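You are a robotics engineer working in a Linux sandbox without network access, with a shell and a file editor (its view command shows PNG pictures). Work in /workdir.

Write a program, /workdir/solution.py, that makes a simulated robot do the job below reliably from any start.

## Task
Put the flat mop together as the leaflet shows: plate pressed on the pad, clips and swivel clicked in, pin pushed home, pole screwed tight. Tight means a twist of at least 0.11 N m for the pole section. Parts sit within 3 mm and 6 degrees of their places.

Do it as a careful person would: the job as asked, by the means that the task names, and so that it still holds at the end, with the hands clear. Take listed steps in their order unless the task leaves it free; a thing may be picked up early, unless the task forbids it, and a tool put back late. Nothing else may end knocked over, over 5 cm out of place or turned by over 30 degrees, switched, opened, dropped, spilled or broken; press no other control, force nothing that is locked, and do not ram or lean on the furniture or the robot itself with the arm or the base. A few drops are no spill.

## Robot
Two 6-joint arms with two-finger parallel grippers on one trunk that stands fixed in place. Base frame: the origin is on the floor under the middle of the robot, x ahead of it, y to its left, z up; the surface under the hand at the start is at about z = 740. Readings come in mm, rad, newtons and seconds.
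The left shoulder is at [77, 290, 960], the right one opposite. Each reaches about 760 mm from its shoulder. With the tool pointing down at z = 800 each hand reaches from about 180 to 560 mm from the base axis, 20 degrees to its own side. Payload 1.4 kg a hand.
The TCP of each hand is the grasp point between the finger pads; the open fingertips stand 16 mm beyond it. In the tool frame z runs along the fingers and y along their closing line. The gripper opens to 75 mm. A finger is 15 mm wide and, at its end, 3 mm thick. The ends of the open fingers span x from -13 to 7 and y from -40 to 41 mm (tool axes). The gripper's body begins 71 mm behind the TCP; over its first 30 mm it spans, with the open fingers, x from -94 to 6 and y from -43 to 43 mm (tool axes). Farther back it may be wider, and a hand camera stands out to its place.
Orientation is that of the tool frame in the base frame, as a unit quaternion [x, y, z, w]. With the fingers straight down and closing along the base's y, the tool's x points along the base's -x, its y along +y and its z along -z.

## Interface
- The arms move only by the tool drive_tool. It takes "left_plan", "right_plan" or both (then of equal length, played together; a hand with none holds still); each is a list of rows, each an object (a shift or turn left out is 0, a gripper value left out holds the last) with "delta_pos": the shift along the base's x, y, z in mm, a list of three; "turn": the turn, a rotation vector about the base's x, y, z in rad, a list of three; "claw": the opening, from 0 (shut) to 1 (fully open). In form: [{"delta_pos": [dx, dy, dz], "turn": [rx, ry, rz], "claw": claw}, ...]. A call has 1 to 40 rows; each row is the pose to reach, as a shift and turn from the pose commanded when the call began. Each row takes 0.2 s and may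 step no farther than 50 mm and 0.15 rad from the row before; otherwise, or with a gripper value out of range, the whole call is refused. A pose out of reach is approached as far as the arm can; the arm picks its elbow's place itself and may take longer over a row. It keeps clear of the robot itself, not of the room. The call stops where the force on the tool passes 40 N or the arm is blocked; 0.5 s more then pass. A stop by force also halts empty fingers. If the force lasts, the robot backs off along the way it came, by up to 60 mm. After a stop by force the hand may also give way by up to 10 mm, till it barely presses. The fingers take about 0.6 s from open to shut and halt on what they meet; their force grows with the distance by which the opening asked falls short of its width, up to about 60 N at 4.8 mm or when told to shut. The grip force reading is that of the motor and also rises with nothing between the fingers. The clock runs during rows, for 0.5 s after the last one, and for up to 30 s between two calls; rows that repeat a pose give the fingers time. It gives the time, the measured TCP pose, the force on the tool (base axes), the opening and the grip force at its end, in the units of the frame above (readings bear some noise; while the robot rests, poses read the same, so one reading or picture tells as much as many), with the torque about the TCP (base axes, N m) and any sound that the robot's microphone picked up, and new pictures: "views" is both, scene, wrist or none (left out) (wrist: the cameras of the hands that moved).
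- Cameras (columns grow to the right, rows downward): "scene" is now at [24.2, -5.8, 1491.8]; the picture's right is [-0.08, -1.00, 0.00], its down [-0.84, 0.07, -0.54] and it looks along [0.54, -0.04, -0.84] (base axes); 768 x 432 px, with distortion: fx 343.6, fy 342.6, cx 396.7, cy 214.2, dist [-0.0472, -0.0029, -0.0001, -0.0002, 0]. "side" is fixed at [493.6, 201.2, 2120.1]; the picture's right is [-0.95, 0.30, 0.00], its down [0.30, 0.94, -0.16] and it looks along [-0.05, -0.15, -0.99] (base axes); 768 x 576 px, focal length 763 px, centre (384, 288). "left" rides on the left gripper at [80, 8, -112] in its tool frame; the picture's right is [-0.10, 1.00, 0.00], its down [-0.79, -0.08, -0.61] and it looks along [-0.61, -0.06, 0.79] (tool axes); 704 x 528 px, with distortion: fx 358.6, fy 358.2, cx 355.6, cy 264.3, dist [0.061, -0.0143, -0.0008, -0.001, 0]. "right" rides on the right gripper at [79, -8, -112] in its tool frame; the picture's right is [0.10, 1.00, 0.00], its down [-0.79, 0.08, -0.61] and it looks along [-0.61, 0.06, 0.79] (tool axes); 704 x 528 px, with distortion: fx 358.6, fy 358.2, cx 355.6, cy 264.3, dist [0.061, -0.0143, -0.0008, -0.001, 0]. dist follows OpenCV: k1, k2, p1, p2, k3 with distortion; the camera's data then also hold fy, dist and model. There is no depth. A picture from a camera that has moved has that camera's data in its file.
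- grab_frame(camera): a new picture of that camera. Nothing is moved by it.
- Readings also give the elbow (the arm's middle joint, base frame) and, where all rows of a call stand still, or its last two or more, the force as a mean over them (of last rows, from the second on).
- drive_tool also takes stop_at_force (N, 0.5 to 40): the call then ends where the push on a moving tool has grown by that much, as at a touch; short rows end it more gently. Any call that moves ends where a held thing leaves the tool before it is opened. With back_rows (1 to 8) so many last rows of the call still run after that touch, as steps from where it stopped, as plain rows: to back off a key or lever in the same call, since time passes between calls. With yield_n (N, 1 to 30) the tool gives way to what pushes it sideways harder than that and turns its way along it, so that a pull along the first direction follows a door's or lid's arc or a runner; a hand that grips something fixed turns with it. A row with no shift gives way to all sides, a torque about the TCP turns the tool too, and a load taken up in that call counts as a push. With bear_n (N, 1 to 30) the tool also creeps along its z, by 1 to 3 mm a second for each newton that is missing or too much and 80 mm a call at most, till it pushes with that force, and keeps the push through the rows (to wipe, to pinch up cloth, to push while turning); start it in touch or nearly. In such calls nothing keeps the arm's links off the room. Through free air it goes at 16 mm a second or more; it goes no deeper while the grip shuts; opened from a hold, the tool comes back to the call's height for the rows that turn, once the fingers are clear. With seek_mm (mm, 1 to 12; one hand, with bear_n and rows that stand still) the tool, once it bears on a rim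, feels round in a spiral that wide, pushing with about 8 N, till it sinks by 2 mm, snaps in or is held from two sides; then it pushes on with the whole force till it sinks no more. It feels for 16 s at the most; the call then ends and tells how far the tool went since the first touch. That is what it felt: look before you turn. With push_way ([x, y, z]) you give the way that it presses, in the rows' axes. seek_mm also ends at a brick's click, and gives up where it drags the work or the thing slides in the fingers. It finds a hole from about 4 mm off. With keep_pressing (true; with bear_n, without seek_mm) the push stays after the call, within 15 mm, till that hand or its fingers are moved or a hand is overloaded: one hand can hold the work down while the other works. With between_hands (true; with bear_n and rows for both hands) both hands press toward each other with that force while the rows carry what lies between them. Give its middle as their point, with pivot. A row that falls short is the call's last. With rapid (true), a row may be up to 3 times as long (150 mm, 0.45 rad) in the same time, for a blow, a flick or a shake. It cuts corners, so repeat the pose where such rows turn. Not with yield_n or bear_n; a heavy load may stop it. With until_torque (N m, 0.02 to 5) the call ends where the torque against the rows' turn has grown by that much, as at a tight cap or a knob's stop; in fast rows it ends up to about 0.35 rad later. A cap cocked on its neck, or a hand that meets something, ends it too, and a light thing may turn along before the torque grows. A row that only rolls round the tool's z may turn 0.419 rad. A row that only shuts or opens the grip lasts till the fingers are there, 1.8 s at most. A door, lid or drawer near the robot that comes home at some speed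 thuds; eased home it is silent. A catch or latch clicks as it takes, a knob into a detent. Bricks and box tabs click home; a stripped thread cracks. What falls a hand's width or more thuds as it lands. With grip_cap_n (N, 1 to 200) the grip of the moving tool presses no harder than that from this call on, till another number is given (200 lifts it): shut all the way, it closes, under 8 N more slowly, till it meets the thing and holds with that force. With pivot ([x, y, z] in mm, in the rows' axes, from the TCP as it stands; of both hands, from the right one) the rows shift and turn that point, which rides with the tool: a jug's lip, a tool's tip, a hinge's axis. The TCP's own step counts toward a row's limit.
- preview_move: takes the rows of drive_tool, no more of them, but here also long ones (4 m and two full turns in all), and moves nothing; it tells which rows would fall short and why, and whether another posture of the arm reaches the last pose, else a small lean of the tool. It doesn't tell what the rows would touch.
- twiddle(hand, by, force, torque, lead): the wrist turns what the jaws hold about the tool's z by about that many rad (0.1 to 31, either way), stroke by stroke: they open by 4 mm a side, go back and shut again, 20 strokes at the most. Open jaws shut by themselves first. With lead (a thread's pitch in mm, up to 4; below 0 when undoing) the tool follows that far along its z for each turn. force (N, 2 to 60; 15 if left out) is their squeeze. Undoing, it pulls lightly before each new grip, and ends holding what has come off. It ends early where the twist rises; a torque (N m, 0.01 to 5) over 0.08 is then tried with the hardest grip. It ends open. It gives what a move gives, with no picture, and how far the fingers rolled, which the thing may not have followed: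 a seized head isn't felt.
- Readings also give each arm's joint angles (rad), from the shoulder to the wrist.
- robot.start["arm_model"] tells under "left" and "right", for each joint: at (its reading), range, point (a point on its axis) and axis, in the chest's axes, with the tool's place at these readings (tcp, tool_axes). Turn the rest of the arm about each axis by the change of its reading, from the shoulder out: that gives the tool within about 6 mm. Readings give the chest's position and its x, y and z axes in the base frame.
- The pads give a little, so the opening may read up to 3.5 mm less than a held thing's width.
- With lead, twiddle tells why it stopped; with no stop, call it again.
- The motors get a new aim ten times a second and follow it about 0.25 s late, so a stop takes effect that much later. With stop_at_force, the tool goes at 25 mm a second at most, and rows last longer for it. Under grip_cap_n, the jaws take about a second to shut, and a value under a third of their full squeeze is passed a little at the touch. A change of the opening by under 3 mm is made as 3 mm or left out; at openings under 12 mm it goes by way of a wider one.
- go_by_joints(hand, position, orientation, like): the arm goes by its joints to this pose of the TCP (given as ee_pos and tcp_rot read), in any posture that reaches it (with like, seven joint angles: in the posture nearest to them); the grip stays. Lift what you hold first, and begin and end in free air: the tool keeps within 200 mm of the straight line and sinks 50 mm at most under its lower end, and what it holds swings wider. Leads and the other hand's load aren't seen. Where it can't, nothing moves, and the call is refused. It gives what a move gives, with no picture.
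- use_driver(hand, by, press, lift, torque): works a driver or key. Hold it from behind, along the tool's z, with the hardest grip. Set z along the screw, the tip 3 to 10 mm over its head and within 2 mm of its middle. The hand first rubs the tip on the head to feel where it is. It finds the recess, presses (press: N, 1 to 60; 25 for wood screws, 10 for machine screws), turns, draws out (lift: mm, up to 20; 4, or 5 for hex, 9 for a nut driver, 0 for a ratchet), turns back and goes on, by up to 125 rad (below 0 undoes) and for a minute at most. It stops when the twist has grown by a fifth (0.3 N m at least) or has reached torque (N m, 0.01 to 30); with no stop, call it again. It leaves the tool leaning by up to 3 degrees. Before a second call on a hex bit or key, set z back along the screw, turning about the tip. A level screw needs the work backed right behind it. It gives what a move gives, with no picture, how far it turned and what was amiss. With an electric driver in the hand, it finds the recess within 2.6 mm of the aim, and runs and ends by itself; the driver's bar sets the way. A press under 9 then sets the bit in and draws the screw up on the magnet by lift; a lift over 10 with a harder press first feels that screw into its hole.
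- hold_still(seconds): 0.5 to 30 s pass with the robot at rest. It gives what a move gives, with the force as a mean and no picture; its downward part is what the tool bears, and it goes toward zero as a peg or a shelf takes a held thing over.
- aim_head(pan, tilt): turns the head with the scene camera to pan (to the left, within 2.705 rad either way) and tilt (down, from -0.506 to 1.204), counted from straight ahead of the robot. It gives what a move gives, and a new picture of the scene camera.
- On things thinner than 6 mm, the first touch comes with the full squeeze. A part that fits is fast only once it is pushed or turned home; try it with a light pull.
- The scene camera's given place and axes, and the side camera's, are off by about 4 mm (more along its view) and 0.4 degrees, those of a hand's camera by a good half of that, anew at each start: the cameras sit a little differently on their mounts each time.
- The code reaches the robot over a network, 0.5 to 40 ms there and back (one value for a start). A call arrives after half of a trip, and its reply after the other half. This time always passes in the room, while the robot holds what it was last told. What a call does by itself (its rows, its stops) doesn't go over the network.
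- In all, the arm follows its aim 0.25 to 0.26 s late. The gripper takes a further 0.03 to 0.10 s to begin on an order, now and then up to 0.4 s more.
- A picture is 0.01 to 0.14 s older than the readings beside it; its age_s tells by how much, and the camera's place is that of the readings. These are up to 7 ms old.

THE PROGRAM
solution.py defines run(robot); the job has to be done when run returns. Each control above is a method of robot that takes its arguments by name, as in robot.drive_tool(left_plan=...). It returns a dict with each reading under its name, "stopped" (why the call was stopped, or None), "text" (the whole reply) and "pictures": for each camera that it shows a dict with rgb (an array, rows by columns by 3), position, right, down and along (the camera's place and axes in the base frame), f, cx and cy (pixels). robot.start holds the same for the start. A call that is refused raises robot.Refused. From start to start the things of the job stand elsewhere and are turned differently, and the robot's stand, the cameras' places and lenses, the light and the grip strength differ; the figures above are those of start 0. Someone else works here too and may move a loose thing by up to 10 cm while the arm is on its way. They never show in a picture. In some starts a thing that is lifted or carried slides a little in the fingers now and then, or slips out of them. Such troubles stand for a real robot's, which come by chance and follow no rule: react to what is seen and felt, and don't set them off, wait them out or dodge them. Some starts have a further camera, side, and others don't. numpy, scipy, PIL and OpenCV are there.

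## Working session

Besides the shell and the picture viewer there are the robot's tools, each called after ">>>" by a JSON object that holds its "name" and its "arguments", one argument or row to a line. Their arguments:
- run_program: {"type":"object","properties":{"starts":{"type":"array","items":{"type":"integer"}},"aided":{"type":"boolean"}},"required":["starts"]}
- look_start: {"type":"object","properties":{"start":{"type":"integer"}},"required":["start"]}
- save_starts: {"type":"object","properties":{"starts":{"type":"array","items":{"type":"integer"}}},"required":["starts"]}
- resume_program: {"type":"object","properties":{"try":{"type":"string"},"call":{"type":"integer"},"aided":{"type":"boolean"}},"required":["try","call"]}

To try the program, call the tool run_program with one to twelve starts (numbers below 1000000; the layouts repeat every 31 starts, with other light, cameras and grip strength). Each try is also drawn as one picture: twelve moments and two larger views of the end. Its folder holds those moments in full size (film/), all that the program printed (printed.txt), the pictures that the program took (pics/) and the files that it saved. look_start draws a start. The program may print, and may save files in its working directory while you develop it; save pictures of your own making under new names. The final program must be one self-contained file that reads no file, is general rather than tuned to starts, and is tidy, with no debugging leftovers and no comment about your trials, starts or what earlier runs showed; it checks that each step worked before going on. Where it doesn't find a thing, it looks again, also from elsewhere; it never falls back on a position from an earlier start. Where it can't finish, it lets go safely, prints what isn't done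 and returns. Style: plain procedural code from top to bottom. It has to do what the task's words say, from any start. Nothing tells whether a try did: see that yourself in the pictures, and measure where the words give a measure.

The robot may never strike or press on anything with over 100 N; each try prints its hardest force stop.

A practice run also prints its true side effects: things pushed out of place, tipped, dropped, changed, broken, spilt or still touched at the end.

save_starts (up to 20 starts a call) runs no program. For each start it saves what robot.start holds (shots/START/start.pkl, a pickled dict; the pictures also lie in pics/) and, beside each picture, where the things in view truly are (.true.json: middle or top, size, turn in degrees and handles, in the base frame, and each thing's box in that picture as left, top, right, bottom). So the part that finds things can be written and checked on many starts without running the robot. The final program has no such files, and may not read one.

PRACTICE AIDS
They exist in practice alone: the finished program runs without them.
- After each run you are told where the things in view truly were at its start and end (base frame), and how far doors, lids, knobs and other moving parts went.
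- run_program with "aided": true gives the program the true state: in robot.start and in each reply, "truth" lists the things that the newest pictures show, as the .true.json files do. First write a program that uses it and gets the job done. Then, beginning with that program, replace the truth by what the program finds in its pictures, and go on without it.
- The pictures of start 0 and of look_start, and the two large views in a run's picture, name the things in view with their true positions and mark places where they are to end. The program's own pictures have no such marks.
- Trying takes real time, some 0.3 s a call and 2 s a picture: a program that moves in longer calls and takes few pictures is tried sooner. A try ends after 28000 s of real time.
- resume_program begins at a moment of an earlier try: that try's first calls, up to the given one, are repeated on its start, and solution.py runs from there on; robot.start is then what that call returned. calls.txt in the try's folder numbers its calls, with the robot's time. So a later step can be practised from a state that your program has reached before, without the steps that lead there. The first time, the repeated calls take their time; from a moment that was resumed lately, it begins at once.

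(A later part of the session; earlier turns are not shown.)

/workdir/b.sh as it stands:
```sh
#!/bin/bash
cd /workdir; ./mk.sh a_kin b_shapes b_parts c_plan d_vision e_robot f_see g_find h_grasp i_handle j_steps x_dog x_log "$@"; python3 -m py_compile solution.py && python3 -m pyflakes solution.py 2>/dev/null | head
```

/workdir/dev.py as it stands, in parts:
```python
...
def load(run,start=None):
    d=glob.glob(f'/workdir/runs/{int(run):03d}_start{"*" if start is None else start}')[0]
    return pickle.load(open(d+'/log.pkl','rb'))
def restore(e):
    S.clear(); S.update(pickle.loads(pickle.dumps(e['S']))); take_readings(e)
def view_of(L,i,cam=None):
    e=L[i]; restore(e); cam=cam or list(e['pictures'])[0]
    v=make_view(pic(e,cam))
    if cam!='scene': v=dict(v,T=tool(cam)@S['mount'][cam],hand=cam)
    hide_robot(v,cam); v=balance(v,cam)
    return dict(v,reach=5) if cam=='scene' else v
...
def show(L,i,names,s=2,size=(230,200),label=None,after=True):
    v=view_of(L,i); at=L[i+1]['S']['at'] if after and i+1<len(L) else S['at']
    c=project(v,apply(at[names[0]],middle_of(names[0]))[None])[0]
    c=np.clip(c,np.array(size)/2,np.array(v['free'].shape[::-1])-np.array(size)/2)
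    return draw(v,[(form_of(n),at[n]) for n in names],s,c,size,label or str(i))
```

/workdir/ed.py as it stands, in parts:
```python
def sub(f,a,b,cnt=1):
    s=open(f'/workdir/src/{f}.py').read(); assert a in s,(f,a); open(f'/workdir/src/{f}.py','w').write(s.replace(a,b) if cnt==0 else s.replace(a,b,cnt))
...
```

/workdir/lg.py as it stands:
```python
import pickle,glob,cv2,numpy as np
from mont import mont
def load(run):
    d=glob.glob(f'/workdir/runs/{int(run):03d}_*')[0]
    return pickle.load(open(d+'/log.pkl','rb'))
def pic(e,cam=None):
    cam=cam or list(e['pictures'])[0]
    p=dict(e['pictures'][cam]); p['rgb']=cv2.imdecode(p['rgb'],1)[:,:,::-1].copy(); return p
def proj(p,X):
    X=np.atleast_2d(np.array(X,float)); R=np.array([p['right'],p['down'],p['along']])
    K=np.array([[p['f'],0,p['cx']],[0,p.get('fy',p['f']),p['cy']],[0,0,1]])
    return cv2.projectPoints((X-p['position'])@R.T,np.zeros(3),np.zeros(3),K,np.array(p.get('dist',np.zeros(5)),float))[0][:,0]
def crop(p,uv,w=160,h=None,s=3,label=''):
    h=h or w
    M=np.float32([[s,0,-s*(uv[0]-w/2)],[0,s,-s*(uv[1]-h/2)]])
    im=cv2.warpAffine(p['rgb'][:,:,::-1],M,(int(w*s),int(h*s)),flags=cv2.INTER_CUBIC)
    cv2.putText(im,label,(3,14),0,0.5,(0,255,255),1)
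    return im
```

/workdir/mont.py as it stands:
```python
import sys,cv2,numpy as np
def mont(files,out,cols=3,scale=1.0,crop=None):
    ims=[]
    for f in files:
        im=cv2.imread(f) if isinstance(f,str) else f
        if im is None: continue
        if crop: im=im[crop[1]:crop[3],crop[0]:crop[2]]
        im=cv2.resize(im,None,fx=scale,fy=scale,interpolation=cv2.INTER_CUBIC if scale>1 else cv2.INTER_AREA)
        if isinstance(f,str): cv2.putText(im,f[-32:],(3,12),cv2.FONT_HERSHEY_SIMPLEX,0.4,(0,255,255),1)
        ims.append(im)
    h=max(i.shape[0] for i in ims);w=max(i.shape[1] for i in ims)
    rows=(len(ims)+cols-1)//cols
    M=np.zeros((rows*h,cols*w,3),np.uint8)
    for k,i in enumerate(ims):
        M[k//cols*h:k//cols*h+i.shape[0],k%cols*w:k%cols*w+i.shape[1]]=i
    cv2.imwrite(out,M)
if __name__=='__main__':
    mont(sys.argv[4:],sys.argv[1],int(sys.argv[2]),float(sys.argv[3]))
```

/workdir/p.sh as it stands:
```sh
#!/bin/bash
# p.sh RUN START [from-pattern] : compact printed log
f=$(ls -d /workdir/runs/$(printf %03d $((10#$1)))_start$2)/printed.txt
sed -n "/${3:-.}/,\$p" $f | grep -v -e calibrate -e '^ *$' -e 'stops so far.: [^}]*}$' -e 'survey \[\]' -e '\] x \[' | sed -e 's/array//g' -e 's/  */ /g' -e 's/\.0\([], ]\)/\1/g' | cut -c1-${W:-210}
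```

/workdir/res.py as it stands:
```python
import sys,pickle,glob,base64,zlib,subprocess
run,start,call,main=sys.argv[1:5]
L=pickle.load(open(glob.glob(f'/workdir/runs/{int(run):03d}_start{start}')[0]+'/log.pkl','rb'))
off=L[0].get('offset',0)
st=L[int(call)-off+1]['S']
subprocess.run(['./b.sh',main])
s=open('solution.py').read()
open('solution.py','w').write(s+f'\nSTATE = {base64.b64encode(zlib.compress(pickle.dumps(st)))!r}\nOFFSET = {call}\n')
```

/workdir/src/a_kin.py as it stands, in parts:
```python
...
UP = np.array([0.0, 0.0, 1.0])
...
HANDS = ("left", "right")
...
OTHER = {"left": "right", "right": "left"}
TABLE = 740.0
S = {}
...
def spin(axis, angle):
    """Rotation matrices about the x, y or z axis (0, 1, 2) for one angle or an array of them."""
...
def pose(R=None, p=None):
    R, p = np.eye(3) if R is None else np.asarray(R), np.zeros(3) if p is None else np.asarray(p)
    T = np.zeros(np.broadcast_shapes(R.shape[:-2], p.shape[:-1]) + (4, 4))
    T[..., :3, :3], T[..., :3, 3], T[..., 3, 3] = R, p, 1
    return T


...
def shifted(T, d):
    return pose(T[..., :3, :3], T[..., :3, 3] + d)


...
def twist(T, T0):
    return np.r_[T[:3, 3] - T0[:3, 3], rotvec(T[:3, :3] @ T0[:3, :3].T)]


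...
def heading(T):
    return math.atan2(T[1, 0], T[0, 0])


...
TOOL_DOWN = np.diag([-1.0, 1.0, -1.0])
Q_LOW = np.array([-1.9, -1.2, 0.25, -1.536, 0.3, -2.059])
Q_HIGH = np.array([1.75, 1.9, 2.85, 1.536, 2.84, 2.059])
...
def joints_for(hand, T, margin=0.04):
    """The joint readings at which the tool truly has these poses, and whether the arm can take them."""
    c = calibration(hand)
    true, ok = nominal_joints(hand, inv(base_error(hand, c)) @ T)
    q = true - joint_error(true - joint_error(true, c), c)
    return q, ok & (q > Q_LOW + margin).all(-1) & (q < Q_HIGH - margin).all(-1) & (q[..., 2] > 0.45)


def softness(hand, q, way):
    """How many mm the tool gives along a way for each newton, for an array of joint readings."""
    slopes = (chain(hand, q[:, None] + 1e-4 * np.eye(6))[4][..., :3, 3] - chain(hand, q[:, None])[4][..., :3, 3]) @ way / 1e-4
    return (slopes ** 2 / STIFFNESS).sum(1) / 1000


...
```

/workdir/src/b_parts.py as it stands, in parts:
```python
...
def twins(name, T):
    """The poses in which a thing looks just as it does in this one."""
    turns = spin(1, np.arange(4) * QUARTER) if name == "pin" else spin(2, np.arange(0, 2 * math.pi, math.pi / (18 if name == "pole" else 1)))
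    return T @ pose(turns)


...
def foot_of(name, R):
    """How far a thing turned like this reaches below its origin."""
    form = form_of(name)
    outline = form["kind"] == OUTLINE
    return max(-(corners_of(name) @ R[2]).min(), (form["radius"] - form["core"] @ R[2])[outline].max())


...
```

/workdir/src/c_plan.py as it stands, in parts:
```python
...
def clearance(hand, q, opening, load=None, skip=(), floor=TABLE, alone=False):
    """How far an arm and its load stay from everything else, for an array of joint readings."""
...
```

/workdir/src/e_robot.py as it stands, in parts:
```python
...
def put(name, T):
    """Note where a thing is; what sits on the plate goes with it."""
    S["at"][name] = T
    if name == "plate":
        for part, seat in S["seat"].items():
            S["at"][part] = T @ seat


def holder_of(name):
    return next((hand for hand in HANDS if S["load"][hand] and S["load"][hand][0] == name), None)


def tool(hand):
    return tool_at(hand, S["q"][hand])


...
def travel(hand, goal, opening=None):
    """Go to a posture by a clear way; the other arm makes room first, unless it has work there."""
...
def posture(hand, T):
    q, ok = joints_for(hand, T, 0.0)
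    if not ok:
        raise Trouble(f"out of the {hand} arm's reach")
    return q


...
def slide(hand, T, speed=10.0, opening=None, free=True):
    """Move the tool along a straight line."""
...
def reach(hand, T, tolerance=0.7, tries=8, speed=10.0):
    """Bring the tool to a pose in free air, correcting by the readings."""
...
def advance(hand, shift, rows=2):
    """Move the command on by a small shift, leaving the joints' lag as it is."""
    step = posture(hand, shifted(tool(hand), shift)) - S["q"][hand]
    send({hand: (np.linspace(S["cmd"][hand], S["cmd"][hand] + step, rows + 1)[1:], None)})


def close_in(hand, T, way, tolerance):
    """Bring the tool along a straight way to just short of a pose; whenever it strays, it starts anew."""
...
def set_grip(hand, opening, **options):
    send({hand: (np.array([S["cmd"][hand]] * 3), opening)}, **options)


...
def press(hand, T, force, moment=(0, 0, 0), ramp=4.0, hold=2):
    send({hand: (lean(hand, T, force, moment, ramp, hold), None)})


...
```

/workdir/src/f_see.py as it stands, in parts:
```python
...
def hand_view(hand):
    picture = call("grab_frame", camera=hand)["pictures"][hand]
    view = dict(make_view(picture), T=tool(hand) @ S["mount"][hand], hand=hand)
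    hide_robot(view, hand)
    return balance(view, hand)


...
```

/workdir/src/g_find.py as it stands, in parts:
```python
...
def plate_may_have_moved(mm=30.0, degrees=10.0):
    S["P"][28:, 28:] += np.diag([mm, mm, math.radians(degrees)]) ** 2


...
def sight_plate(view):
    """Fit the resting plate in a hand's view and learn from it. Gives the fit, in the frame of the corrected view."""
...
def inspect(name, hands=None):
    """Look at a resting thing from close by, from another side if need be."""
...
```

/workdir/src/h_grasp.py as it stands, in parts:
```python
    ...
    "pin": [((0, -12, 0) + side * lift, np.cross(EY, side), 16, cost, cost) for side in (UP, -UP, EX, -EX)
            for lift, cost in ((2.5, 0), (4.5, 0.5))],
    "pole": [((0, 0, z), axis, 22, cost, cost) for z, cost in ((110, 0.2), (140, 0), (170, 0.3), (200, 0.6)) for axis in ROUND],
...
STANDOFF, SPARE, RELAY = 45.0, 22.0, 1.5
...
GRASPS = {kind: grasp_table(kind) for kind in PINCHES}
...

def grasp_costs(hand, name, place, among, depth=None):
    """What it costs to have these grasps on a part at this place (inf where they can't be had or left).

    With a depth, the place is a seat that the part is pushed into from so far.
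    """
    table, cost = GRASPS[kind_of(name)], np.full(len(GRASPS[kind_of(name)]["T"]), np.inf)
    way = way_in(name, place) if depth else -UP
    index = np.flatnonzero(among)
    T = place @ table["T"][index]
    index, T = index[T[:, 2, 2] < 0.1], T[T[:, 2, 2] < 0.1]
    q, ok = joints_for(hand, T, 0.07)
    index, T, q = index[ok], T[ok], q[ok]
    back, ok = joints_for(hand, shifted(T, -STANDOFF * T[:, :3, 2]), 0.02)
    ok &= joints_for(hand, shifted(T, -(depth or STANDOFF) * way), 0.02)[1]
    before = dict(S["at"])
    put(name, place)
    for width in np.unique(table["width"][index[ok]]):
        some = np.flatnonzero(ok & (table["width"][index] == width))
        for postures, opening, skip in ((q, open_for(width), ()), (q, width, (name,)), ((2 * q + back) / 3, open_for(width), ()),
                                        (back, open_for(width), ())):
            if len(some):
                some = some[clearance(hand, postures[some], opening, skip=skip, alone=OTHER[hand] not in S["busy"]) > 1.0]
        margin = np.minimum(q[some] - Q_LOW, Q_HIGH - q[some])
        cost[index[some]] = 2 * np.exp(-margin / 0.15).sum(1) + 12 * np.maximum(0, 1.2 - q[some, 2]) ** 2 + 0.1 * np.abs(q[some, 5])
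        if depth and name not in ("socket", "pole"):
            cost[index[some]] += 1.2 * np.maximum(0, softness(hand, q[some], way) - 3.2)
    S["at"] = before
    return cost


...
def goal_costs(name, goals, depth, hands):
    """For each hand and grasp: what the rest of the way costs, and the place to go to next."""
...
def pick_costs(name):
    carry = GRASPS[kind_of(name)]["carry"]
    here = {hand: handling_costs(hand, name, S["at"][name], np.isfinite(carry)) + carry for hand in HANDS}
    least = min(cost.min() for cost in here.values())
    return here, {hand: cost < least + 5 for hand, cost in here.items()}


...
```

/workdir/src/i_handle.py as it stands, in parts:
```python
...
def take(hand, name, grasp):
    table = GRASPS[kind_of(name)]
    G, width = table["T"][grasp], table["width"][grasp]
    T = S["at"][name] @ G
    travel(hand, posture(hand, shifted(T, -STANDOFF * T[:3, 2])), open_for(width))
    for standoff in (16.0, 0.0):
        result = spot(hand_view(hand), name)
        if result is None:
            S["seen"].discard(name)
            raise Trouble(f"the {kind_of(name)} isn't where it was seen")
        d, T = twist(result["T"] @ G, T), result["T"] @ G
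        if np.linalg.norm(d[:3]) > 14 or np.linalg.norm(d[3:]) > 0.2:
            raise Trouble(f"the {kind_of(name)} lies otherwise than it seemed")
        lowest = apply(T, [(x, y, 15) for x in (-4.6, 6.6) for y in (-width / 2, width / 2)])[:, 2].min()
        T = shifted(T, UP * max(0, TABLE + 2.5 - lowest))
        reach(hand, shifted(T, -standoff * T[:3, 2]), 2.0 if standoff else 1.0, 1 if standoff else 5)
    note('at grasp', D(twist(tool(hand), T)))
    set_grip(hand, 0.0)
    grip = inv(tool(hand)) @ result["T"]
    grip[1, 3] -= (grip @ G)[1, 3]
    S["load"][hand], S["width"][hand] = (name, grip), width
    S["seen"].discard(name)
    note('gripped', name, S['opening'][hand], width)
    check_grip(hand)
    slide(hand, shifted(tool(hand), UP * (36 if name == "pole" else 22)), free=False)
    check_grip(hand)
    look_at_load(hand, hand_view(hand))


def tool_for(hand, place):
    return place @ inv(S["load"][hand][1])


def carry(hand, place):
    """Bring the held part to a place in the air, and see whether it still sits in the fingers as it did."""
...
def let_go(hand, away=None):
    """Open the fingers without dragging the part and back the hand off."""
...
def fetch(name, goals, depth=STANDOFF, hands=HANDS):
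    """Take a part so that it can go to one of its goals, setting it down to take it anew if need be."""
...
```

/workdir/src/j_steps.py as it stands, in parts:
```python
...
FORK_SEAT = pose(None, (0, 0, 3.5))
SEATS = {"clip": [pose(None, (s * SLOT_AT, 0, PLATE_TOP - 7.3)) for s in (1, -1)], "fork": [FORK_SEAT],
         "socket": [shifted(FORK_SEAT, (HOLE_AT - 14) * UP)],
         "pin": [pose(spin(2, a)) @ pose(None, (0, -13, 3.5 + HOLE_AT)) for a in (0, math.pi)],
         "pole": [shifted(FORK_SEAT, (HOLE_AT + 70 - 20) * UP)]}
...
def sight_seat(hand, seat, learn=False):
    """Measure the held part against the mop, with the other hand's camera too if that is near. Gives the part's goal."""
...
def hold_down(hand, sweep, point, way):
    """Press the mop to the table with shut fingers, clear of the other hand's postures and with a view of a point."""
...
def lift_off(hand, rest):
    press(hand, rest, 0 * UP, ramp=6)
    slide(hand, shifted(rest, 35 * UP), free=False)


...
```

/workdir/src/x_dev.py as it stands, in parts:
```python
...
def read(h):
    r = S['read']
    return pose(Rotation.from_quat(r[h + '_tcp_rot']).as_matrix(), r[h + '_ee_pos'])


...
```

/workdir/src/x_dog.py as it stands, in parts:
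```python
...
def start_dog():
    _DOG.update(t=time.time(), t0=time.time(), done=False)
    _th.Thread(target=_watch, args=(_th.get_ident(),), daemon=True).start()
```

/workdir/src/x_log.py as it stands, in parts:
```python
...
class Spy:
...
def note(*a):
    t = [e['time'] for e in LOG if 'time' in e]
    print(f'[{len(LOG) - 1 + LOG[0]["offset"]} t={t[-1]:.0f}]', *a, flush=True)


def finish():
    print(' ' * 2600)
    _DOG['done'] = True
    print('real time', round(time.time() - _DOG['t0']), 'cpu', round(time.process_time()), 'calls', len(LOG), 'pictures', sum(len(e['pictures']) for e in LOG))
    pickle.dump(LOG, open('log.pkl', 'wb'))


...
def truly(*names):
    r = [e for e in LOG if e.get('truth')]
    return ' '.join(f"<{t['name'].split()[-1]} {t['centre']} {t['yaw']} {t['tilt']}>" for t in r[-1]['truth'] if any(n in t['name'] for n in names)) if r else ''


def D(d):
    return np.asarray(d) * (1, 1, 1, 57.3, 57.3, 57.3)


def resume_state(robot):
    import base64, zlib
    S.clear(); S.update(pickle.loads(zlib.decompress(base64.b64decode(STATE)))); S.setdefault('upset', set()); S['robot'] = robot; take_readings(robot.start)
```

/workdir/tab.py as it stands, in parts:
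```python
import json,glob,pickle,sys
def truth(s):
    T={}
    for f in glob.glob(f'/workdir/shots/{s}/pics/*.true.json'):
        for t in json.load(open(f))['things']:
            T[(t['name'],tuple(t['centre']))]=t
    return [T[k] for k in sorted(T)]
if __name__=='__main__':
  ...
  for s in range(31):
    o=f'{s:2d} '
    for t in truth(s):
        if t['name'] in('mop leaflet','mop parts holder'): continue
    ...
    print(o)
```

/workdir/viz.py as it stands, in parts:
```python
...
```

```bash
cd /workdir; W=220 ./p.sh 19 7 | head -40; python3 tab.py | head -35
```

```text
[361 t=482] spot pin (0.89, 70, 0.69, ([ 3.77, -2.89, -2.32, -0.19, 0.03, 0.64]))
[361 t=482] plan pin right relay 16 tilts [10.14 10. ] [ 387.1 -405.02 748. ]
[363 t=485] spot pin (0.95, 76, 9, ([-1.28, 1.2 , 0.28, 0.21, 0.27, 0.52]))
[365 t=486] spot pin (0.96, 77, 9, ([-0.02, 0.17, 0.07, 0.09, 0.05, -0.19]))
[367 t=488] at grasp [-0.15 0.55 0.11 0.14 0.06 0.3 ]
[368 t=490] gripped pin 15.1 16
[370 t=491] load pin 0.95 55 [ 0.57 0.1 0.37 0.1 0.26 -0.27]
[370 t=491] route 785 15 100 3
[372 t=498] load pin 0.91 53 [-0.17 -0.01 0.31 0.05 0.05 -0.01]
[376 t=503] set down pin [ 1.25 -1.62 -1.91 -0.09 -0.26 -0.33]
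[379 t=506] spot pin (0.94, 75, 9, ([-0.2 , -0.53, -1.99, -0.17, -0.37, -2.53]))
[379 t=506] plan pin right relay 16 tilts [4.97 5. ] [ 384.98 -417.1 748. ]
[381 t=512] spot pin (0.92, 63, 9, ([ 1.79, 2.44, -1.37, -0.19, 0.03, 0.33]))
[383 t=514] spot pin (0.92, 64, 9, ([ 0.06, 0.06, -1.19, -0.13, 0.07, 0.08]))
[384 t=515] at grasp [-0.23 0.31 1.08 0.02 0.22 -0.03]
[385 t=516] gripped pin 15.1 16
[387 t=518] load pin 0.91 39 [-0.44 0.33 -0.25 0.01 -0.36 0.07]
[389 t=522] load pin 0.89 38 [-0.12 -0.13 0.09 0.02 -0.65 0.2 ]
[391 t=524] set down pin [ 0.81 -1.35 -2.62 -0.11 -0.12 -0.2 ]
[394 t=527] spot pin (0.92, 62, 9, ([-1.4 , 0.82, -2.02, 0.03, 0.15, 0.45]))
[394 t=527] plan pin right relay 16 tilts [4.86 5. ] [ 384.98 -437.1 748. ]
[396 t=530] spot pin (0.95, 66, 9, ([ 2.15, -0.07, -1.01, 0.16, 0.13, 0.12]))
[398 t=531] spot pin (0.89, 63, 9, ([ 0.21, -0.06, -0.58, 0.01, -0.03, -0.13]))
[399 t=532] at grasp [ 0.39 -0.32 1.11 -0.15 0. -0.1 ]
[400 t=534] gripped pin 15.1 16
[402 t=535] load pin 0.9 42 [ 0.14 0.14 -0.08 -0.03 -0.74 0.06]
[404 t=536] load pin 0.87 40 [-0.01 -0.01 0.02 -0.03 0.04 -0.04]
[408 t=540] set down pin [-0.99 -0.17 -2.85 -0.06 -0.07 -0.18]
[411 t=544] spot pin (0.94, 65, 9, ([-1.06, 0.33, -2.24, 0.33, 0.26, -0.11]))
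[411 t=544] plan pin right relay 16 tilts [0.42 0. ] [ 384.98 -397.1 748. ]
[413 t=546] spot pin (0.96, 67, 9, ([-0.66, -0.21, -1.4 , 0.17, 0.15, -0.21]))
[415 t=547] spot pin (0.93, 64, 9, ([ 1.45, 0.32, -0.84, 0. , 0.02, -0.02]))
[416 t=548] at grasp [ 0.21 -0.01 0.25 0.02 -0.08 0.08]
[417 t=550] gripped pin 15.1 16
[419 t=551] load pin 0.88 40 [ 0.1 0.24 -0.08 0.04 -0.45 0.09]
[421 t=552] load pin 0.89 39 [-0.01 0.03 0.02 0.08 0.03 -0.01]
[425 t=557] set down pin [ 2.45 -0.06 -1.41 -0.07 -0.45 -0.08]
[428 t=560] spot pin (0.92, 65, 9, ([-2.95, -3.85, -2.29, 0.44, 0.01, -4.83]))
[428 t=560] plan pin right relay 16 tilts [0.44 0. ] [ 384.98 -397.1 748. ]
[430 t=562] spot pin (0.94, 65, 9, ([-0.3 , -1.52, -0.91, 0.06, 0.22, -0.3 ]))
 0 clip(396,226) clip(539,362) pin(327,-330) pad(515,-30,y-90) plate(352,-10,y-82) pole(508,-353) SOCK(485,-92,791,t0) fork(476,206) 
 1 clip(269,143) clip(501,179) pin(233,-350) pad(452,-125,y-95) plate(252,-83,y-85) pole(325,-470) SOCK(311,-317,782,t0) fork(353,156) 
 2 clip(303,447) clip(559,294) pin(349,-328) pad(504,46,y103) plate(335,-13,y-89) pole(449,-341) SOCK(453,-73,782,t0) fork(436,327) 
 3 clip(265,194) clip(335,376) pin(524,-323) pad(422,-52,y-99) plate(242,-43,y-97) pole(341,-396) SOCK(438,-520,782,t0) fork(455,202) 
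 4 clip(257,358) clip(315,411) pin(219,-156) pad(432,26,y93) plate(265,102,y-92) pole(442,-287) SOCK(292,-196,782,t0) fork(467,267) 
 5 clip(479,292) clip(573,246) pin(633,-11) pad(503,24,y-89) plate(364,4,y-89) pole(510,-315) SOCK(501,37,791,t0) fork(363,303) 
 6 clip(326,300) clip(343,146) pin(295,-503) pad(510,-115,y-98) plate(314,-120,y-84) pole(475,-440) SOCK(464,-161,791,t0) fork(486,183) 
 7 clip(348,302) clip(484,413) pin(350,-240) pad(523,58,y-83) plate(334,76,y-90) pole(499,-265) SOCK(617,-258,782,t0) fork(462,308) 
 8 clip(408,342) clip(444,261) pin(484,-367) pad(646,-30,y104) plate(443,-7,y-77) pole(609,-401) SOCK(393,-232,782,t0) fork(594,200) 
 9 clip(326,311) clip(430,413) pin(292,-197) pad(522,16,y106) plate(304,90,y-86) pole(530,-352) SOCK(432,-22,782,t0) fork(575,314) 
10 clip(306,364) clip(380,285) pin(278,-290) pad(534,151,y-91) plate(352,-35,y86) pole(561,-235) SOCK(623,-247,782,t0) fork(504,410) 
11 clip(271,63) clip(528,52) pin(398,-549) pad(394,-91,y-90) plate(243,-152,y-92) pole(429,-450) SOCK(352,-86,791,t0) fork(397,213) 
12 clip(348,321) clip(497,478) pin(327,-307) pad(452,75,y-95) plate(289,-3,y-87) pole(510,-300) SOCK(346,-9,763,t66) fork(459,321) 
13 clip(257,278) clip(443,195) pin(314,-385) pad(401,-52,y-90) plate(245,-15,y78) pole(442,-468) SOCK(337,-328,782,t0) fork(401,316) 
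14 clip(184,-76) clip(339,324) pin(541,-473) pad(419,-19,y-98) plate(266,-88,y-88) pole(389,-356) SOCK(303,-349,782,t0) fork(256,138) 
15 clip(367,319) clip(630,106) pin(316,-485) pad(476,-134,y-94) plate(326,-98,y-91) pole(477,-453) SOCK(545,-496,782,t0) fork(387,184) 
16 clip(470,317) clip(568,335) pin(519,-392) pad(516,50,y91) plate(373,33,y-85) pole(494,-304) SOCK(602,-177,782,t0) fork(462,447) 
17 clip(408,92) clip(509,234) pin(403,-373) pad(538,-150,y78) plate(340,-124,y-90) pole(591,-480) SOCK(568,-244,791,t0) fork(489,124) 
18 clip(389,372) clip(556,155) pin(199,-183) pad(447,-55,y-91) plate(259,154,y81) pole(498,-380) SOCK(233,-343,782,t0) fork(394,174) 
19 clip(263,431) clip(534,0) pin(320,-246) pad(418,35,y-91) plate(283,-30,y-93) pole(489,-354) SOCK(439,29,791,t0) fork(423,343) 
20 clip(523,94) clip(698,159) pin(409,-426) pad(489,-146,y-84) plate(340,-106,y-91) pole(603,-469) SOCK(443,-493,782,t0) fork(593,102) 
21 clip(304,349) clip(449,140) pin(313,-362) pad(478,-74,y-91) plate(324,5,y-87) pole(525,-404) SOCK(397,-360,782,t0) fork(553,162) 
22 clip(388,227) clip(481,342) pin(379,-284) pad(586,-11,y-91) plate(412,-39,y-83) pole(661,-393) SOCK(422,-359,782,t0) fork(517,254) 
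23 clip(300,336) clip(352,238) pin(254,-94) pad(415,20,y-90) plate(219,121,y-86) pole(412,-296) SOCK(512,-67,782,t0) fork(393,343) 
24 clip(308,422) clip(434,292) pin(352,-261) pad(486,38,y73) plate(295,-40,y92) pole(482,-313) SOCK(521,57,791,t0) fork(584,307) 
25 clip(462,348) clip(555,290) pin(461,-210) pad(534,64,y-85) plate(359,179,y-87) pole(569,-315) SOCK(462,-283,782,t0) fork(677,419) 
26 clip(252,204) clip(340,308) pin(292,-342) pad(415,-30,y-90) plate(263,-109,y-84) pole(464,-388) SOCK(372,-81,791,t0) fork(566,-69) 
27 clip(333,390) clip(415,393) pin(462,-218) pad(552,-5,y-86) plate(334,150,y87) pole(620,-350) SOCK(353,-254,782,t0) fork(501,370) 
28 clip(264,373) clip(448,228) pin(556,-331) pad(419,-40,y-88) plate(275,24,y-85) pole(327,-355) SOCK(415,-455,782,t0) fork(460,350) 
29 clip(270,205) clip(393,367) pin(507,-401) pad(511,93,y-87) plate(373,97,y-92) pole(441,-285) SOCK(238,-189,782,t0) fork(509,326) 
30 clip(254,516) clip(382,343) pin(376,-196) pad(427,101,y89) plate(261,31,y-84) pole(515,-278) SOCK(189,-199,782,t0) fork(240,352) 
```

```bash
cd /workdir; cat > t20.py <<'E'
exec(open('dev.py').read())
exec(open('src/i_handle.py').read());exec(open('src/j_steps.py').read())
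L=load(19,7); off=L[0]['offset']
for c in (361,379,411):
    restore(L[c-off+1]); n='pin'
    print(S['at']['plate'][:3,3], np.degrees(heading(S['at']['plate'])), S['at']['pin'][:3,3], S['at']['pin'][:3,1])
    goals=[T for seat in SEATS['pin'] for T in twins(n,S['at']['plate']@seat)]
    here,good=pick_costs(n); at=goal_costs(n,goals,54,HANDS)
    for h in HANDS:
        k=np.argsort(at[h][0])[:400]; k=k[np.isfinite(at[h][0][k])]
        print(h,len(k),here[h].min(), (here[h]+at[h][0]).min())
        seen=set()
        for g in k:
            P=at[h][1][g]; T=P@GRASPS[n]['T'][g]
            key=(tuple(T[:3,2].round(1)),tuple(T[:3,0].round(1)))
            if key in seen: continue
            seen.add(key)
            if len(seen)<7: print('  ',round(at[h][0][g],2),'z',T[:3,2],'x',T[:3,0],'way',P[:3,1],'soft',softness(h,joints_for(h,T)[0][None],P[:3,1]), here[h][g])
E
python3 t20.py | head -70
```

```text
[373.76  59.68 749.  ] 89.39925255138388 [ 358.68 -234.3   745.63] [-0.83 -0.56  0.  ]
left 40 inf inf
   3.89 z [ 0.5  -0.01 -0.87] x [-0.87  0.01 -0.5 ] way [ 1.   -0.01  0.  ] soft [6.17] inf
   5.75 z [-0.09  0.   -1.  ] x [-1.    0.01  0.09] way [-1.    0.01  0.  ] soft [6.57] inf
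   6.3 z [ 0.  0. -1.] x [-1.    0.01 -0.  ] way [-1.    0.01  0.  ] soft [6.86] inf
right 4 0.5421723403540423 inf
   3.76 z [ 0.5  -0.01 -0.87] x [-0.87  0.01 -0.5 ] way [ 1.   -0.01  0.  ] soft [5.63] inf
[373.76  59.68 749.  ] 89.39925255138388 [ 388.17 -407.19  746.01] [0.54 0.84 0.  ]
left 40 inf inf
   3.89 z [ 0.5  -0.01 -0.87] x [-0.87  0.01 -0.5 ] way [ 1.   -0.01  0.  ] soft [6.17] inf
   5.75 z [-0.09  0.   -1.  ] x [-1.    0.01  0.09] way [-1.    0.01  0.  ] soft [6.57] inf
   6.3 z [ 0.  0. -1.] x [-1.    0.01 -0.  ] way [-1.    0.01  0.  ] soft [6.86] inf
right 4 0.6262519224068108 inf
   3.76 z [ 0.5  -0.01 -0.87] x [-0.87  0.01 -0.5 ] way [ 1.   -0.01  0.  ] soft [5.63] inf
[373.76  59.68 749.  ] 89.39925255138388 [ 382.92 -436.96  745.76] [ 0.87 -0.5  -0.01]
left 40 inf inf
   3.89 z [ 0.5  -0.01 -0.87] x [-0.87  0.01 -0.5 ] way [ 1.   -0.01  0.  ] soft [6.17] inf
   5.75 z [-0.09  0.   -1.  ] x [-1.    0.01  0.09] way [-1.    0.01  0.  ] soft [6.57] inf
   6.3 z [ 0.  0. -1.] x [-1.    0.01 -0.  ] way [-1.    0.01  0.  ] soft [6.86] inf
right 4 0.5181218049940467 inf
   3.76 z [ 0.5  -0.01 -0.87] x [-0.87  0.01 -0.5 ] way [ 1.   -0.01  0.  ] soft [5.63] inf
```

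```bash
cd /workdir; cat > ed7.py <<'E'
from ed import *
sub('h_grasp','''            for lift, cost in ((2.5, 0), (4.5, 0.5))],''','''            for lift, cost in ((1, 0.4), (2.5, 0), (4.5, 0.5))],''')
sub('h_grasp','''    before = dict(S["at"])
    put(name, place)
''','''    before, floor = dict(S["at"]), floor_under(name, place)
    put(name, place)
''')
sub('h_grasp','''clearance(hand, postures[some], opening, skip=skip, alone=''','''clearance(hand, postures[some], opening, None, skip, floor, ''')
sub('h_grasp','''def grasp_costs(hand''','''def floor_under(name, place):
    """The table's height as the cameras have it round a part: no higher than the part's lowest point."""
    return max(TABLE - 5, min(TABLE, place[2, 3] - foot_of(name, place[:3, :3])))


def grasp_costs(hand''')
sub('i_handle','''max(0, TABLE + 2.5 - lowest))''','''max(0, floor_under(name, result["T"]) + 2.5 - lowest))''')
E
cat ed.py; python3 ed7.py; python3 t20.py | head -30
```

```text
def sub(f,a,b,cnt=1):
    s=open(f'/workdir/src/{f}.py').read(); assert a in s,(f,a); open(f'/workdir/src/{f}.py','w').write(s.replace(a,b) if cnt==0 else s.replace(a,b,cnt))
def span(f,a,b,new):
    s=open(f'/workdir/src/{f}.py').read(); i=s.index(a); j=s.index(b,i+1) if b else len(s); open(f'/workdir/src/{f}.py','w').write(s[:i]+new+s[j:])
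[373.76  59.68 749.  ] 89.39925255138388 [ 358.68 -234.3   745.63] [-0.83 -0.56  0.  ]
left 60 inf inf
   3.89 z [ 0.5  -0.01 -0.87] x [-0.87  0.01 -0.5 ] way [ 1.   -0.01  0.  ] soft [6.17] inf
   5.75 z [-0.09  0.   -1.  ] x [-1.    0.01  0.09] way [-1.    0.01  0.  ] soft [6.57] inf
   6.3 z [ 0.  0. -1.] x [-1.    0.01 -0.  ] way [-1.    0.01  0.  ] soft [6.86] inf
right 4 0.04207900019207532 inf
   3.76 z [ 0.5  -0.01 -0.87] x [-0.87  0.01 -0.5 ] way [ 1.   -0.01  0.  ] soft [5.63] inf
[373.76  59.68 749.  ] 89.39925255138388 [ 388.17 -407.19  746.01] [0.54 0.84 0.  ]
left 60 inf inf
   3.89 z [ 0.5  -0.01 -0.87] x [-0.87  0.01 -0.5 ] way [ 1.   -0.01  0.  ] soft [6.17] inf
   5.75 z [-0.09  0.   -1.  ] x [-1.    0.01  0.09] way [-1.    0.01  0.  ] soft [6.57] inf
   6.3 z [ 0.  0. -1.] x [-1.    0.01 -0.  ] way [-1.    0.01  0.  ] soft [6.86] inf
right 4 0.12593513349451643 4.502195591422637
   3.76 z [ 0.5  -0.01 -0.87] x [-0.87  0.01 -0.5 ] way [ 1.   -0.01  0.  ] soft [5.63] 0.7459943262134672
[373.76  59.68 749.  ] 89.39925255138388 [ 382.92 -436.96  745.76] [ 0.87 -0.5  -0.01]
left 60 inf inf
   3.89 z [ 0.5  -0.01 -0.87] x [-0.87  0.01 -0.5 ] way [ 1.   -0.01  0.  ] soft [6.17] inf
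   5.75 z [-0.09  0.   -1.  ] x [-1.    0.01  0.09] way [-1.    0.01  0.  ] soft [6.57] inf
   6.3 z [ 0.  0. -1.] x [-1.    0.01 -0.  ] way [-1.    0.01  0.  ] soft [6.86] inf
right 4 0.0180776960540578 4.405680106438476
   3.76 z [ 0.5  -0.01 -0.87] x [-0.87  0.01 -0.5 ] way [ 1.   -0.01  0.  ] soft [5.63] 0.649478841229306
```

```bash
cd /workdir; cat > src/e8.py <<'E'


def squeeze_pose(left):
    """A hand and a tool pose (in the plate's frame) whose fingers close on the pin's head and, beside its hole, on the fork."""
    seat, choices = min(SEATS["pin"], key=lambda T: np.linalg.norm((S["at"]["plate"] @ T - S["at"]["pin"])[:3, 3])), []
    for hand in HANDS:
        for lean_ in np.radians([-50, -42, -35, -28, -20, 20, 28, 35, 42, 50]):
            for flip in (0, math.pi):
                R = spin(1, lean_) @ spin(2, flip) @ TOOL_DOWN
                local = seat @ pose(R, (0, (5 - left) / 2, 0) - R @ (1, 0, 15 + 6.3))
                T = S["at"]["plate"] @ local
                q, ok = joints_for(hand, np.array([T, shifted(T, -STANDOFF * T[:3, 2])]), 0.07)
                if ok.all() and min(clearance(hand, q, min(75, 58 + left), alone=True).min(), clearance(hand, q[0], 47.0, skip=("pin", "fork"), alone=True)[0]) > 1:
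                    margin = np.minimum(q[0] - Q_LOW, Q_HIGH - q[0])
                    choices.append((2 * np.exp(-margin / 0.15).sum() + 4 * abs(abs(lean_) - 0.65), hand, local))
    note('squeeze', [(round(c[0], 2), c[1], c[2][:3, 2]) for c in sorted(choices, key=lambda c: c[0])[:5]])
    return min(choices, key=lambda c: c[0])[1:]


def run(robot):
    start_dog(); robot = Spy(robot); resume_state(robot)
    try:
        S['seat']['fork'] = FORK_SEAT; S['seat']['socket'] = SEATS['socket'][0]; put('plate', S['at']['plate'])
        inspect("plate")
        seats = [shifted(T, -6 * T[:3, 1]) for T in SEATS['pin']]
        hand, goal = fetch("pin", lambda: [T for seat in seats for T in twins("pin", S["at"]["plate"] @ seat)], 46)
        seat = min((T for seat in SEATS["pin"] for T in twins("pin", seat)), key=lambda T: np.abs(S["at"]["plate"] @ T - goal).sum())
        goal = S["at"]["plate"] @ seat
        way, depth = goal[:3, 1], 32
        carry(hand, shifted(goal, -(depth + 18) * way))
        goal = sight_seat(hand, seat, True)
        note(truly('plate', 'pin', 'socket'))
        reach(hand, tool_for(hand, shifted(goal, -(depth + 12) * way)), 1.5, 2)
        goal = sight_seat(hand, seat)
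        close_in(hand, tool_for(hand, shifted(goal, -depth * way)), way, 0.7)
        for k in range(8):
            goal = sight_seat(hand, seat)
            note(S['force'][hand], truly('plate', 'pin', 'socket'))
            if (goal[:3, 3] - S['at']['pin'][:3, 3]) @ way < 7: break
            advance(hand, 5 * way, 3)
        left = (goal[:3, 3] - S['at']['pin'][:3, 3]) @ way
        let_go(hand)
        hand_view(hand)
        note('left', left, truly('plate', 'pin', 'socket'))
        hand, local = squeeze_pose(left)
        T = S['at']['plate'] @ local
        travel(hand, posture(hand, shifted(T, -STANDOFF * T[:3, 2])), min(75, 58 + left))
        for standoff in (16, 0):
            r = sight_plate(hand_view(hand))
            note('sight', r and (r['score'], D(twist(r['T'], S['at']['plate']))))
            T = r['T'] @ local
            reach(hand, shifted(T, -standoff * T[:3, 2]), 2.0 if standoff else 0.8, 1 if standoff else 5)
        hand_view(hand)
        note('at', D(twist(tool(hand), T)), truly('plate', 'pin', 'socket'))
        for cap in (5, 10, 15, 20, 25, 32, 40):
            set_grip(hand, 0.0, grip_cap_n=cap)
            hand_view(hand)
            note('cap', cap, S['opening'][hand], S['sounds'], truly('plate', 'pin', 'socket'))
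        set_grip(hand, 62.0, grip_cap_n=200)
        slide(hand, shifted(tool(hand), -STANDOFF * T[:3, 2]))
        hand_view(hand)
        note(truly('plate', 'pin', 'socket'))
        S['seat']['pin'] = seat
        plate_may_have_moved(4, 1)
        note('STEP pole')
        inspect('plate')
    except Trouble as e:
        note('TROUBLE', e)
    finally:
        finish()
E
python3 res.py 17 7 355 e8
```

```text
(no output)
```

>>> {"name": "resume_program", "arguments": {
  "try": "017_start7",
  "call": 355,
  "aided": true
}}

```text
start 7: the program crashed; ended at 570 s after 77 calls; force stops 0; side effects: none; picture: runs/020_start7/film.png
truly, at the start (base frame, mm): mop pad middle [523.0, 58.0, 744.0], turned -83.0 degrees; mop plate middle [334.0, 76.0, 752.0], turned -90.0 degrees; pole socket middle [617.0, -258.0, 782.0], turned 143.0 degrees; hinge pin middle [350.0, -240.0, 748.0], turned 124.0 degrees; end clip middle [348.0, 302.0, 751.0], turned -155.0 degrees; end clip middle [484.0, 413.0, 751.0], turned 116.0 degrees; swivel fork middle [462.0, 308.0, 753.0], turned -179.0 degrees; pole section middle [499.0, -265.0, 885.0], turned -68.0 degrees; mop parts holder middle [484.0, -228.0, 758.0], turned -68.0 degrees
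truly, at the end (base frame, mm): mop pad middle [397.0, 52.0, 744.0], turned -91.0 degrees; mop plate middle [398.0, 53.0, 761.0], turned -91.0 degrees; pole socket middle [398.0, 53.0, 819.0], turned 89.0 degrees; hinge pin middle [360.0, 53.0, 792.0], turned -90.0 degrees; end clip middle [396.0, -82.0, 764.0], turned -91.0 degrees; end clip middle [400.0, 188.0, 765.0], turned 89.0 degrees; swivel fork middle [398.0, 53.0, 778.0], turned -91.0 degrees; pole section middle [499.0, -265.0, 885.0], turned -68.0 degrees; mop parts holder middle [484.0, -228.0, 758.0], turned -68.0 degrees; mop leaflet middle [787.0, 110.0, 873.0], turned -84.0 degrees
                                                                                                                                                                                                                                                                                                                                                                                                                                                                                                                                                                                                                                                                                                                                                                                                                                                                                                                                                                                                                                                                                                                                                                                                                                                                                                                                                                                                                                                                                                                                                                                                                                                                                                                                                                                                          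                                                                                                                                                                                                                                                                                                                                                     
real time 89 cpu 6 calls 78 pictures 24
Traceback (most recent call last):
  File "solution.py", line 2260, in run
    T = r['T'] @ local
        ~^^^^^
TypeError: 'NoneType' object is not subscriptable
```

```bash
cd /workdir; W=330 ./p.sh 20 7 'plan pin' | grep -v spot | head -50; cat > s1.py <<'E'
import sys
exec(open('dev.py').read())
run,start=sys.argv[1:3]; L=load(run,start); off=L[0].get('offset',0)
ims=[]
for c in sys.argv[3:]:
    c=int(c); i=c-off if c>=0 else len(L)+c
    while not L[i]['pictures']: i-=1
    cam=list(L[i]['pictures'])[0]
    im=pic(L[i],cam)['rgb'][:,:,::-1].copy(); im=cv2.resize(im,(528,396),interpolation=cv2.INTER_AREA)
    cv2.putText(im,f'{i+off} {cam}',(5,18),0,0.6,(0,0,255),2); ims.append(im)
while len(ims)%2 and len(ims)>1: ims.append(ims[0]*0)
cv2.imwrite('v/a.png',np.vstack([np.hstack(ims[k:k+2]) for k in range(0,len(ims),2)]))
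E
```

```text
[361 t=482] plan pin right relay 16 tilts [10.14 10. ] [ 387.1 -405.02 748. ]
[367 t=488] at grasp [ 0.02 0.57 0.74 -0.13 0.01 -0.11]
[368 t=490] gripped pin 15.1 16
[370 t=491] load pin 0.94 55 [ 0.27 -0.04 0.18 0.11 -0.27 -0.25]
[370 t=491] route 785 15 100 3
[372 t=499] load pin 0.91 53 [-0.21 -0.01 0.49 0.03 -0.09 -0.04]
[376 t=503] set down pin [ 2.65 -1.99 -1.73 -0.07 -0.39 -0.4 ]
[379 t=506] plan pin right final 16 tilts [25.05 25. ] [354.85 59.83 791.5 ]
[389 t=520] at grasp [ 0.67 -0.16 1.61 -0.06 -0.1 -0.03]
[390 t=521] gripped pin 15.1 16
[392 t=523] load pin 0.92 41 [-0.19 0.33 -0.28 -0.04 -0.33 0.09]
[392 t=523] route 817 15 100 2
[394 t=528] load pin 0.8 36 [ 0.1 -0.14 0.07 0.01 -0.31 0.08]
[395 t=528] seat pin 0.82 0.79 [ 0.11 -49.57 -2.82 0.55 0.01 -0.5 ] sd [1.19 0.17 0.8 ] [0.2 0.24 0.09]
[395 t=528] <plate [374, 54, 761] -91 0> <socket [374, 54, 819] 89 0> <pin [312, 55, 793] -91 1>
[397 t=529] seat pin 0.79 0.79 [ -2.6 -46.83 -1.63 -0.29 -0.4 0.36] sd [1.18 0.17 0.81] [0.19 0.15 0.09]
[410 t=546] close_in 5 [0.01 0.63 1.42] 0.11596664414745947
[411 t=546] seat pin 0.93 0.78 [ 0.78 -32.45 -2.28 -0.76 0.07 -0.18] sd [1.07 0.16 0.72] [0.18 0.23 0.09]
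[411 t=546] [-1.3 -0.4 -0.3] <plate [374, 54, 761] -91 0> <socket [374, 54, 819] 89 0> <pin [330, 53, 793] -91 1>
[413 t=547] seat pin 0.91 0.76 [ 1.79 -27.95 -1.31 -0.49 0.34 -0.04] sd [1.14 0.16 0.75] [0.16 0.26 0.09]
[413 t=547] [-1.1 -3.2 0.9] <plate [374, 54, 761] -91 0> <socket [374, 54, 819] 89 0> <pin [335, 53, 794] -91 1>
[415 t=548] seat pin 0.9 0.76 [ 0.6 -26.65 -2.34 -1.15 0.14 0.05] sd [1.13 0.16 0.76] [0.16 0.26 0.09]
[415 t=548] [-1.1 -2. -0.4] <plate [374, 54, 761] -91 0> <socket [374, 54, 819] 89 0> <pin [336, 54, 792] -90 2>
[417 t=549] seat pin 0.92 0.77 [ 0.56 -26.38 -2.72 -1.8 0.11 0.57] sd [1.11 0.16 0.76] [0.15 0.24 0.09]
[417 t=549] [-2.6 -1.3 1.2] <plate [374, 54, 761] -91 0> <socket [374, 54, 819] 89 0> <pin [337, 54, 792] -90 2>
[419 t=551] seat pin 0.91 0.76 [ 0.59 -26.52 -2.51 -2.41 -0.1 0.65] sd [1.1 0.16 0.77] [0.16 0.24 0.09]
[419 t=551] [-2.7 -1.6 -0.9] <plate [379, 53, 761] -91 0> <socket [379, 54, 819] 89 0> <pin [341, 53, 792] -90 3>
[421 t=552] seat pin 0.84 0.29 [ 0.42 -9.02 -2.24 -3.02 -0.21 0.42] sd [1.1 0.35 0.81] [0.31 0.3 0.11]
[421 t=552] [-2.6 0. 0.1] <plate [383, 53, 761] -91 0> <socket [383, 53, 819] 89 0> <pin [346, 53, 792] -90 3>
[423 t=553] seat pin 0.85 0.29 [ 0.39 -9.18 -2.26 -3.24 -0.31 0.51] sd [1.1 0.35 0.81] [0.31 0.29 0.11]
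[423 t=553] [-2.7 -0.1 1.1] <plate [387, 53, 761] -91 0> <socket [387, 53, 819] 89 0> <pin [350, 53, 792] -90 3>
[425 t=554] seat pin 0.85 0.29 [ 0.31 -8.85 -2.45 -3.28 -0.32 0.22] sd [1.1 0.35 0.82] [0.31 0.33 0.11]
[425 t=554] [-2.7 -1.8 0.5] <plate [393, 52, 761] -91 0> <socket [393, 53, 819] 89 0> <pin [355, 52, 792] -90 3>
[429 t=559] left 3.71806593434497 <plate [398, 53, 761] -91 0> <socket [398, 53, 819] 89 0> <pin [360, 53, 792] -90 3>
[429 t=559] squeeze [(1.28, 'left', ([-0.57, 0. , -0.82])), (1.35, 'left', ([-0.67, 0. , -0.74]))]
[432 t=570] sight None
real time 89 cpu 6 calls 78 pictures 24
Traceback (most recent call last):
 File "solution.py", line 2260, in run
 T = r['T'] @ local
 ~^^^^^
TypeError: 'NoneType' object is not subscriptable
```

```bash
cd /workdir; rm -f v/a.png; python3 - <<'E'
exec(open('dev.py').read())
L=load(20,7); off=L[0]['offset']
print([ (t['name'],t['size']) for t in L[411-off]['truth']])
ims=[show(L,c-off,['pin','fork','socket'],3,(190,170),str(c)) for c in (397,411,417)]
v=view_of(L,432-off); im=cv2.resize(np.clip(v['rgb'][:,:,::-1],0,255).astype(np.uint8),(680,510))[:, 55:625]
cv2.imwrite('v/a.png',np.vstack([np.hstack(ims[:2]),np.hstack([ims[2],im])]))
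E
```

```text
[('mop pad', [350.0, 115.0, 9.0]), ('mop plate', [330.0, 95.0, 24.0]), ('pole socket', [29.0, 29.0, 84.0]), ('hinge pin', [16.0, 53.0, 16.0]), ('end clip', [26.0, 62.0, 22.0]), ('end clip', [26.0, 62.0, 22.0]), ('swivel fork', [34.0, 26.0, 51.0]), ('pole section', [28.0, 28.0, 266.0]), ('mop parts holder', [150.0, 80.0, 36.0])]
```

View /workdir/v/a.png

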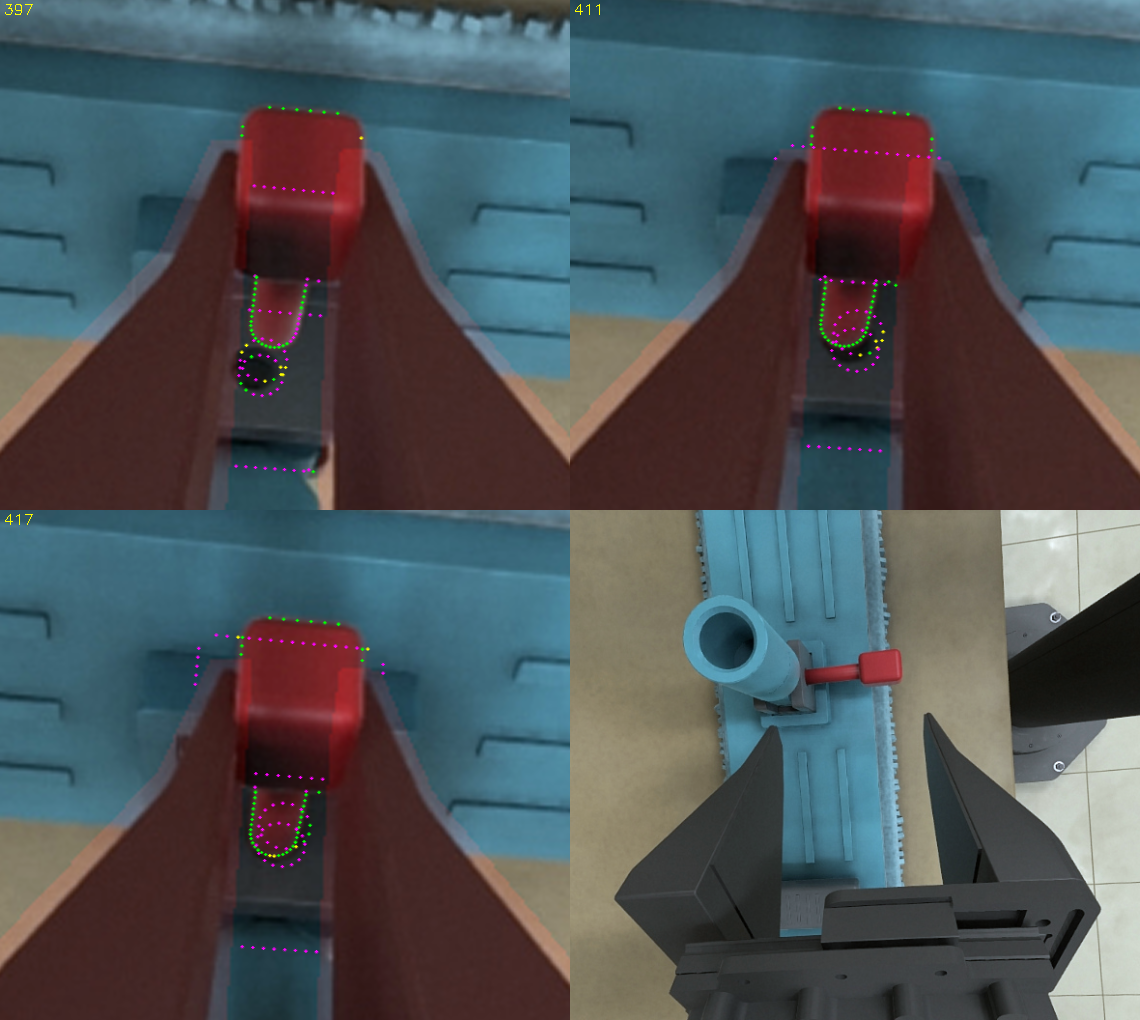

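```bash
cd /workdir; cat > src/e9.py <<'E'


def run(robot):
    start_dog(); robot = Spy(robot); resume_state(robot)
    try:
        hand = holder_of('pin')
        seat = min((T for seat in SEATS["pin"] for T in twins("pin", seat)), key=lambda T: np.abs(S["at"]["plate"] @ T - S['at']['pin']).sum())
        goal = S["at"]["plate"] @ seat
        way = goal[:3, 1]
        rest = hold_down(OTHER[hand], [S["q"][hand], posture(hand, tool_for(hand, shifted(goal, -6 * way)))], goal[:3, 3] - 8 * way, way)
        hand_view(OTHER[hand])
        note(truly('plate', 'pin', 'socket'))
        S["sounds"].clear()
        for force in (2, 3, 4, 5, 6, 8, 10, 12, 14, 16, 20, 25):
            press(hand, tool(hand), force * way)
            hand_view(OTHER[hand]); hand_view(hand)
            note('press', force, D(twist(S['at']['pin'], goal)), S['force'][hand], S['force'][OTHER[hand]], truly('plate', 'pin'))
            if S["sounds"]:
                break
        press(hand, tool(hand), 0 * UP, ramp=8)
        let_go(hand)
        lift_off(OTHER[hand], rest)
        S["busy"].clear()
        hand_view(hand)
        note(truly('plate', 'pin', 'socket'))
        S['seat']['pin'] = seat
        plate_may_have_moved(4, 1)
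        note('STEP pole')
        inspect('plate')
    except Trouble as e:
        note('TROUBLE', e)
    finally:
        finish()
E
python3 res.py 20 7 415 e9; grep -n "^41[3-7]" runs/020_start7/calls.txt | cut -c1-100
```

```text
413:413 546.9 s grab_frame
414:414 548.1 s drive_tool
415:415 548.2 s grab_frame
416:416 549.4 s drive_tool
417:417 549.4 s grab_frame
```

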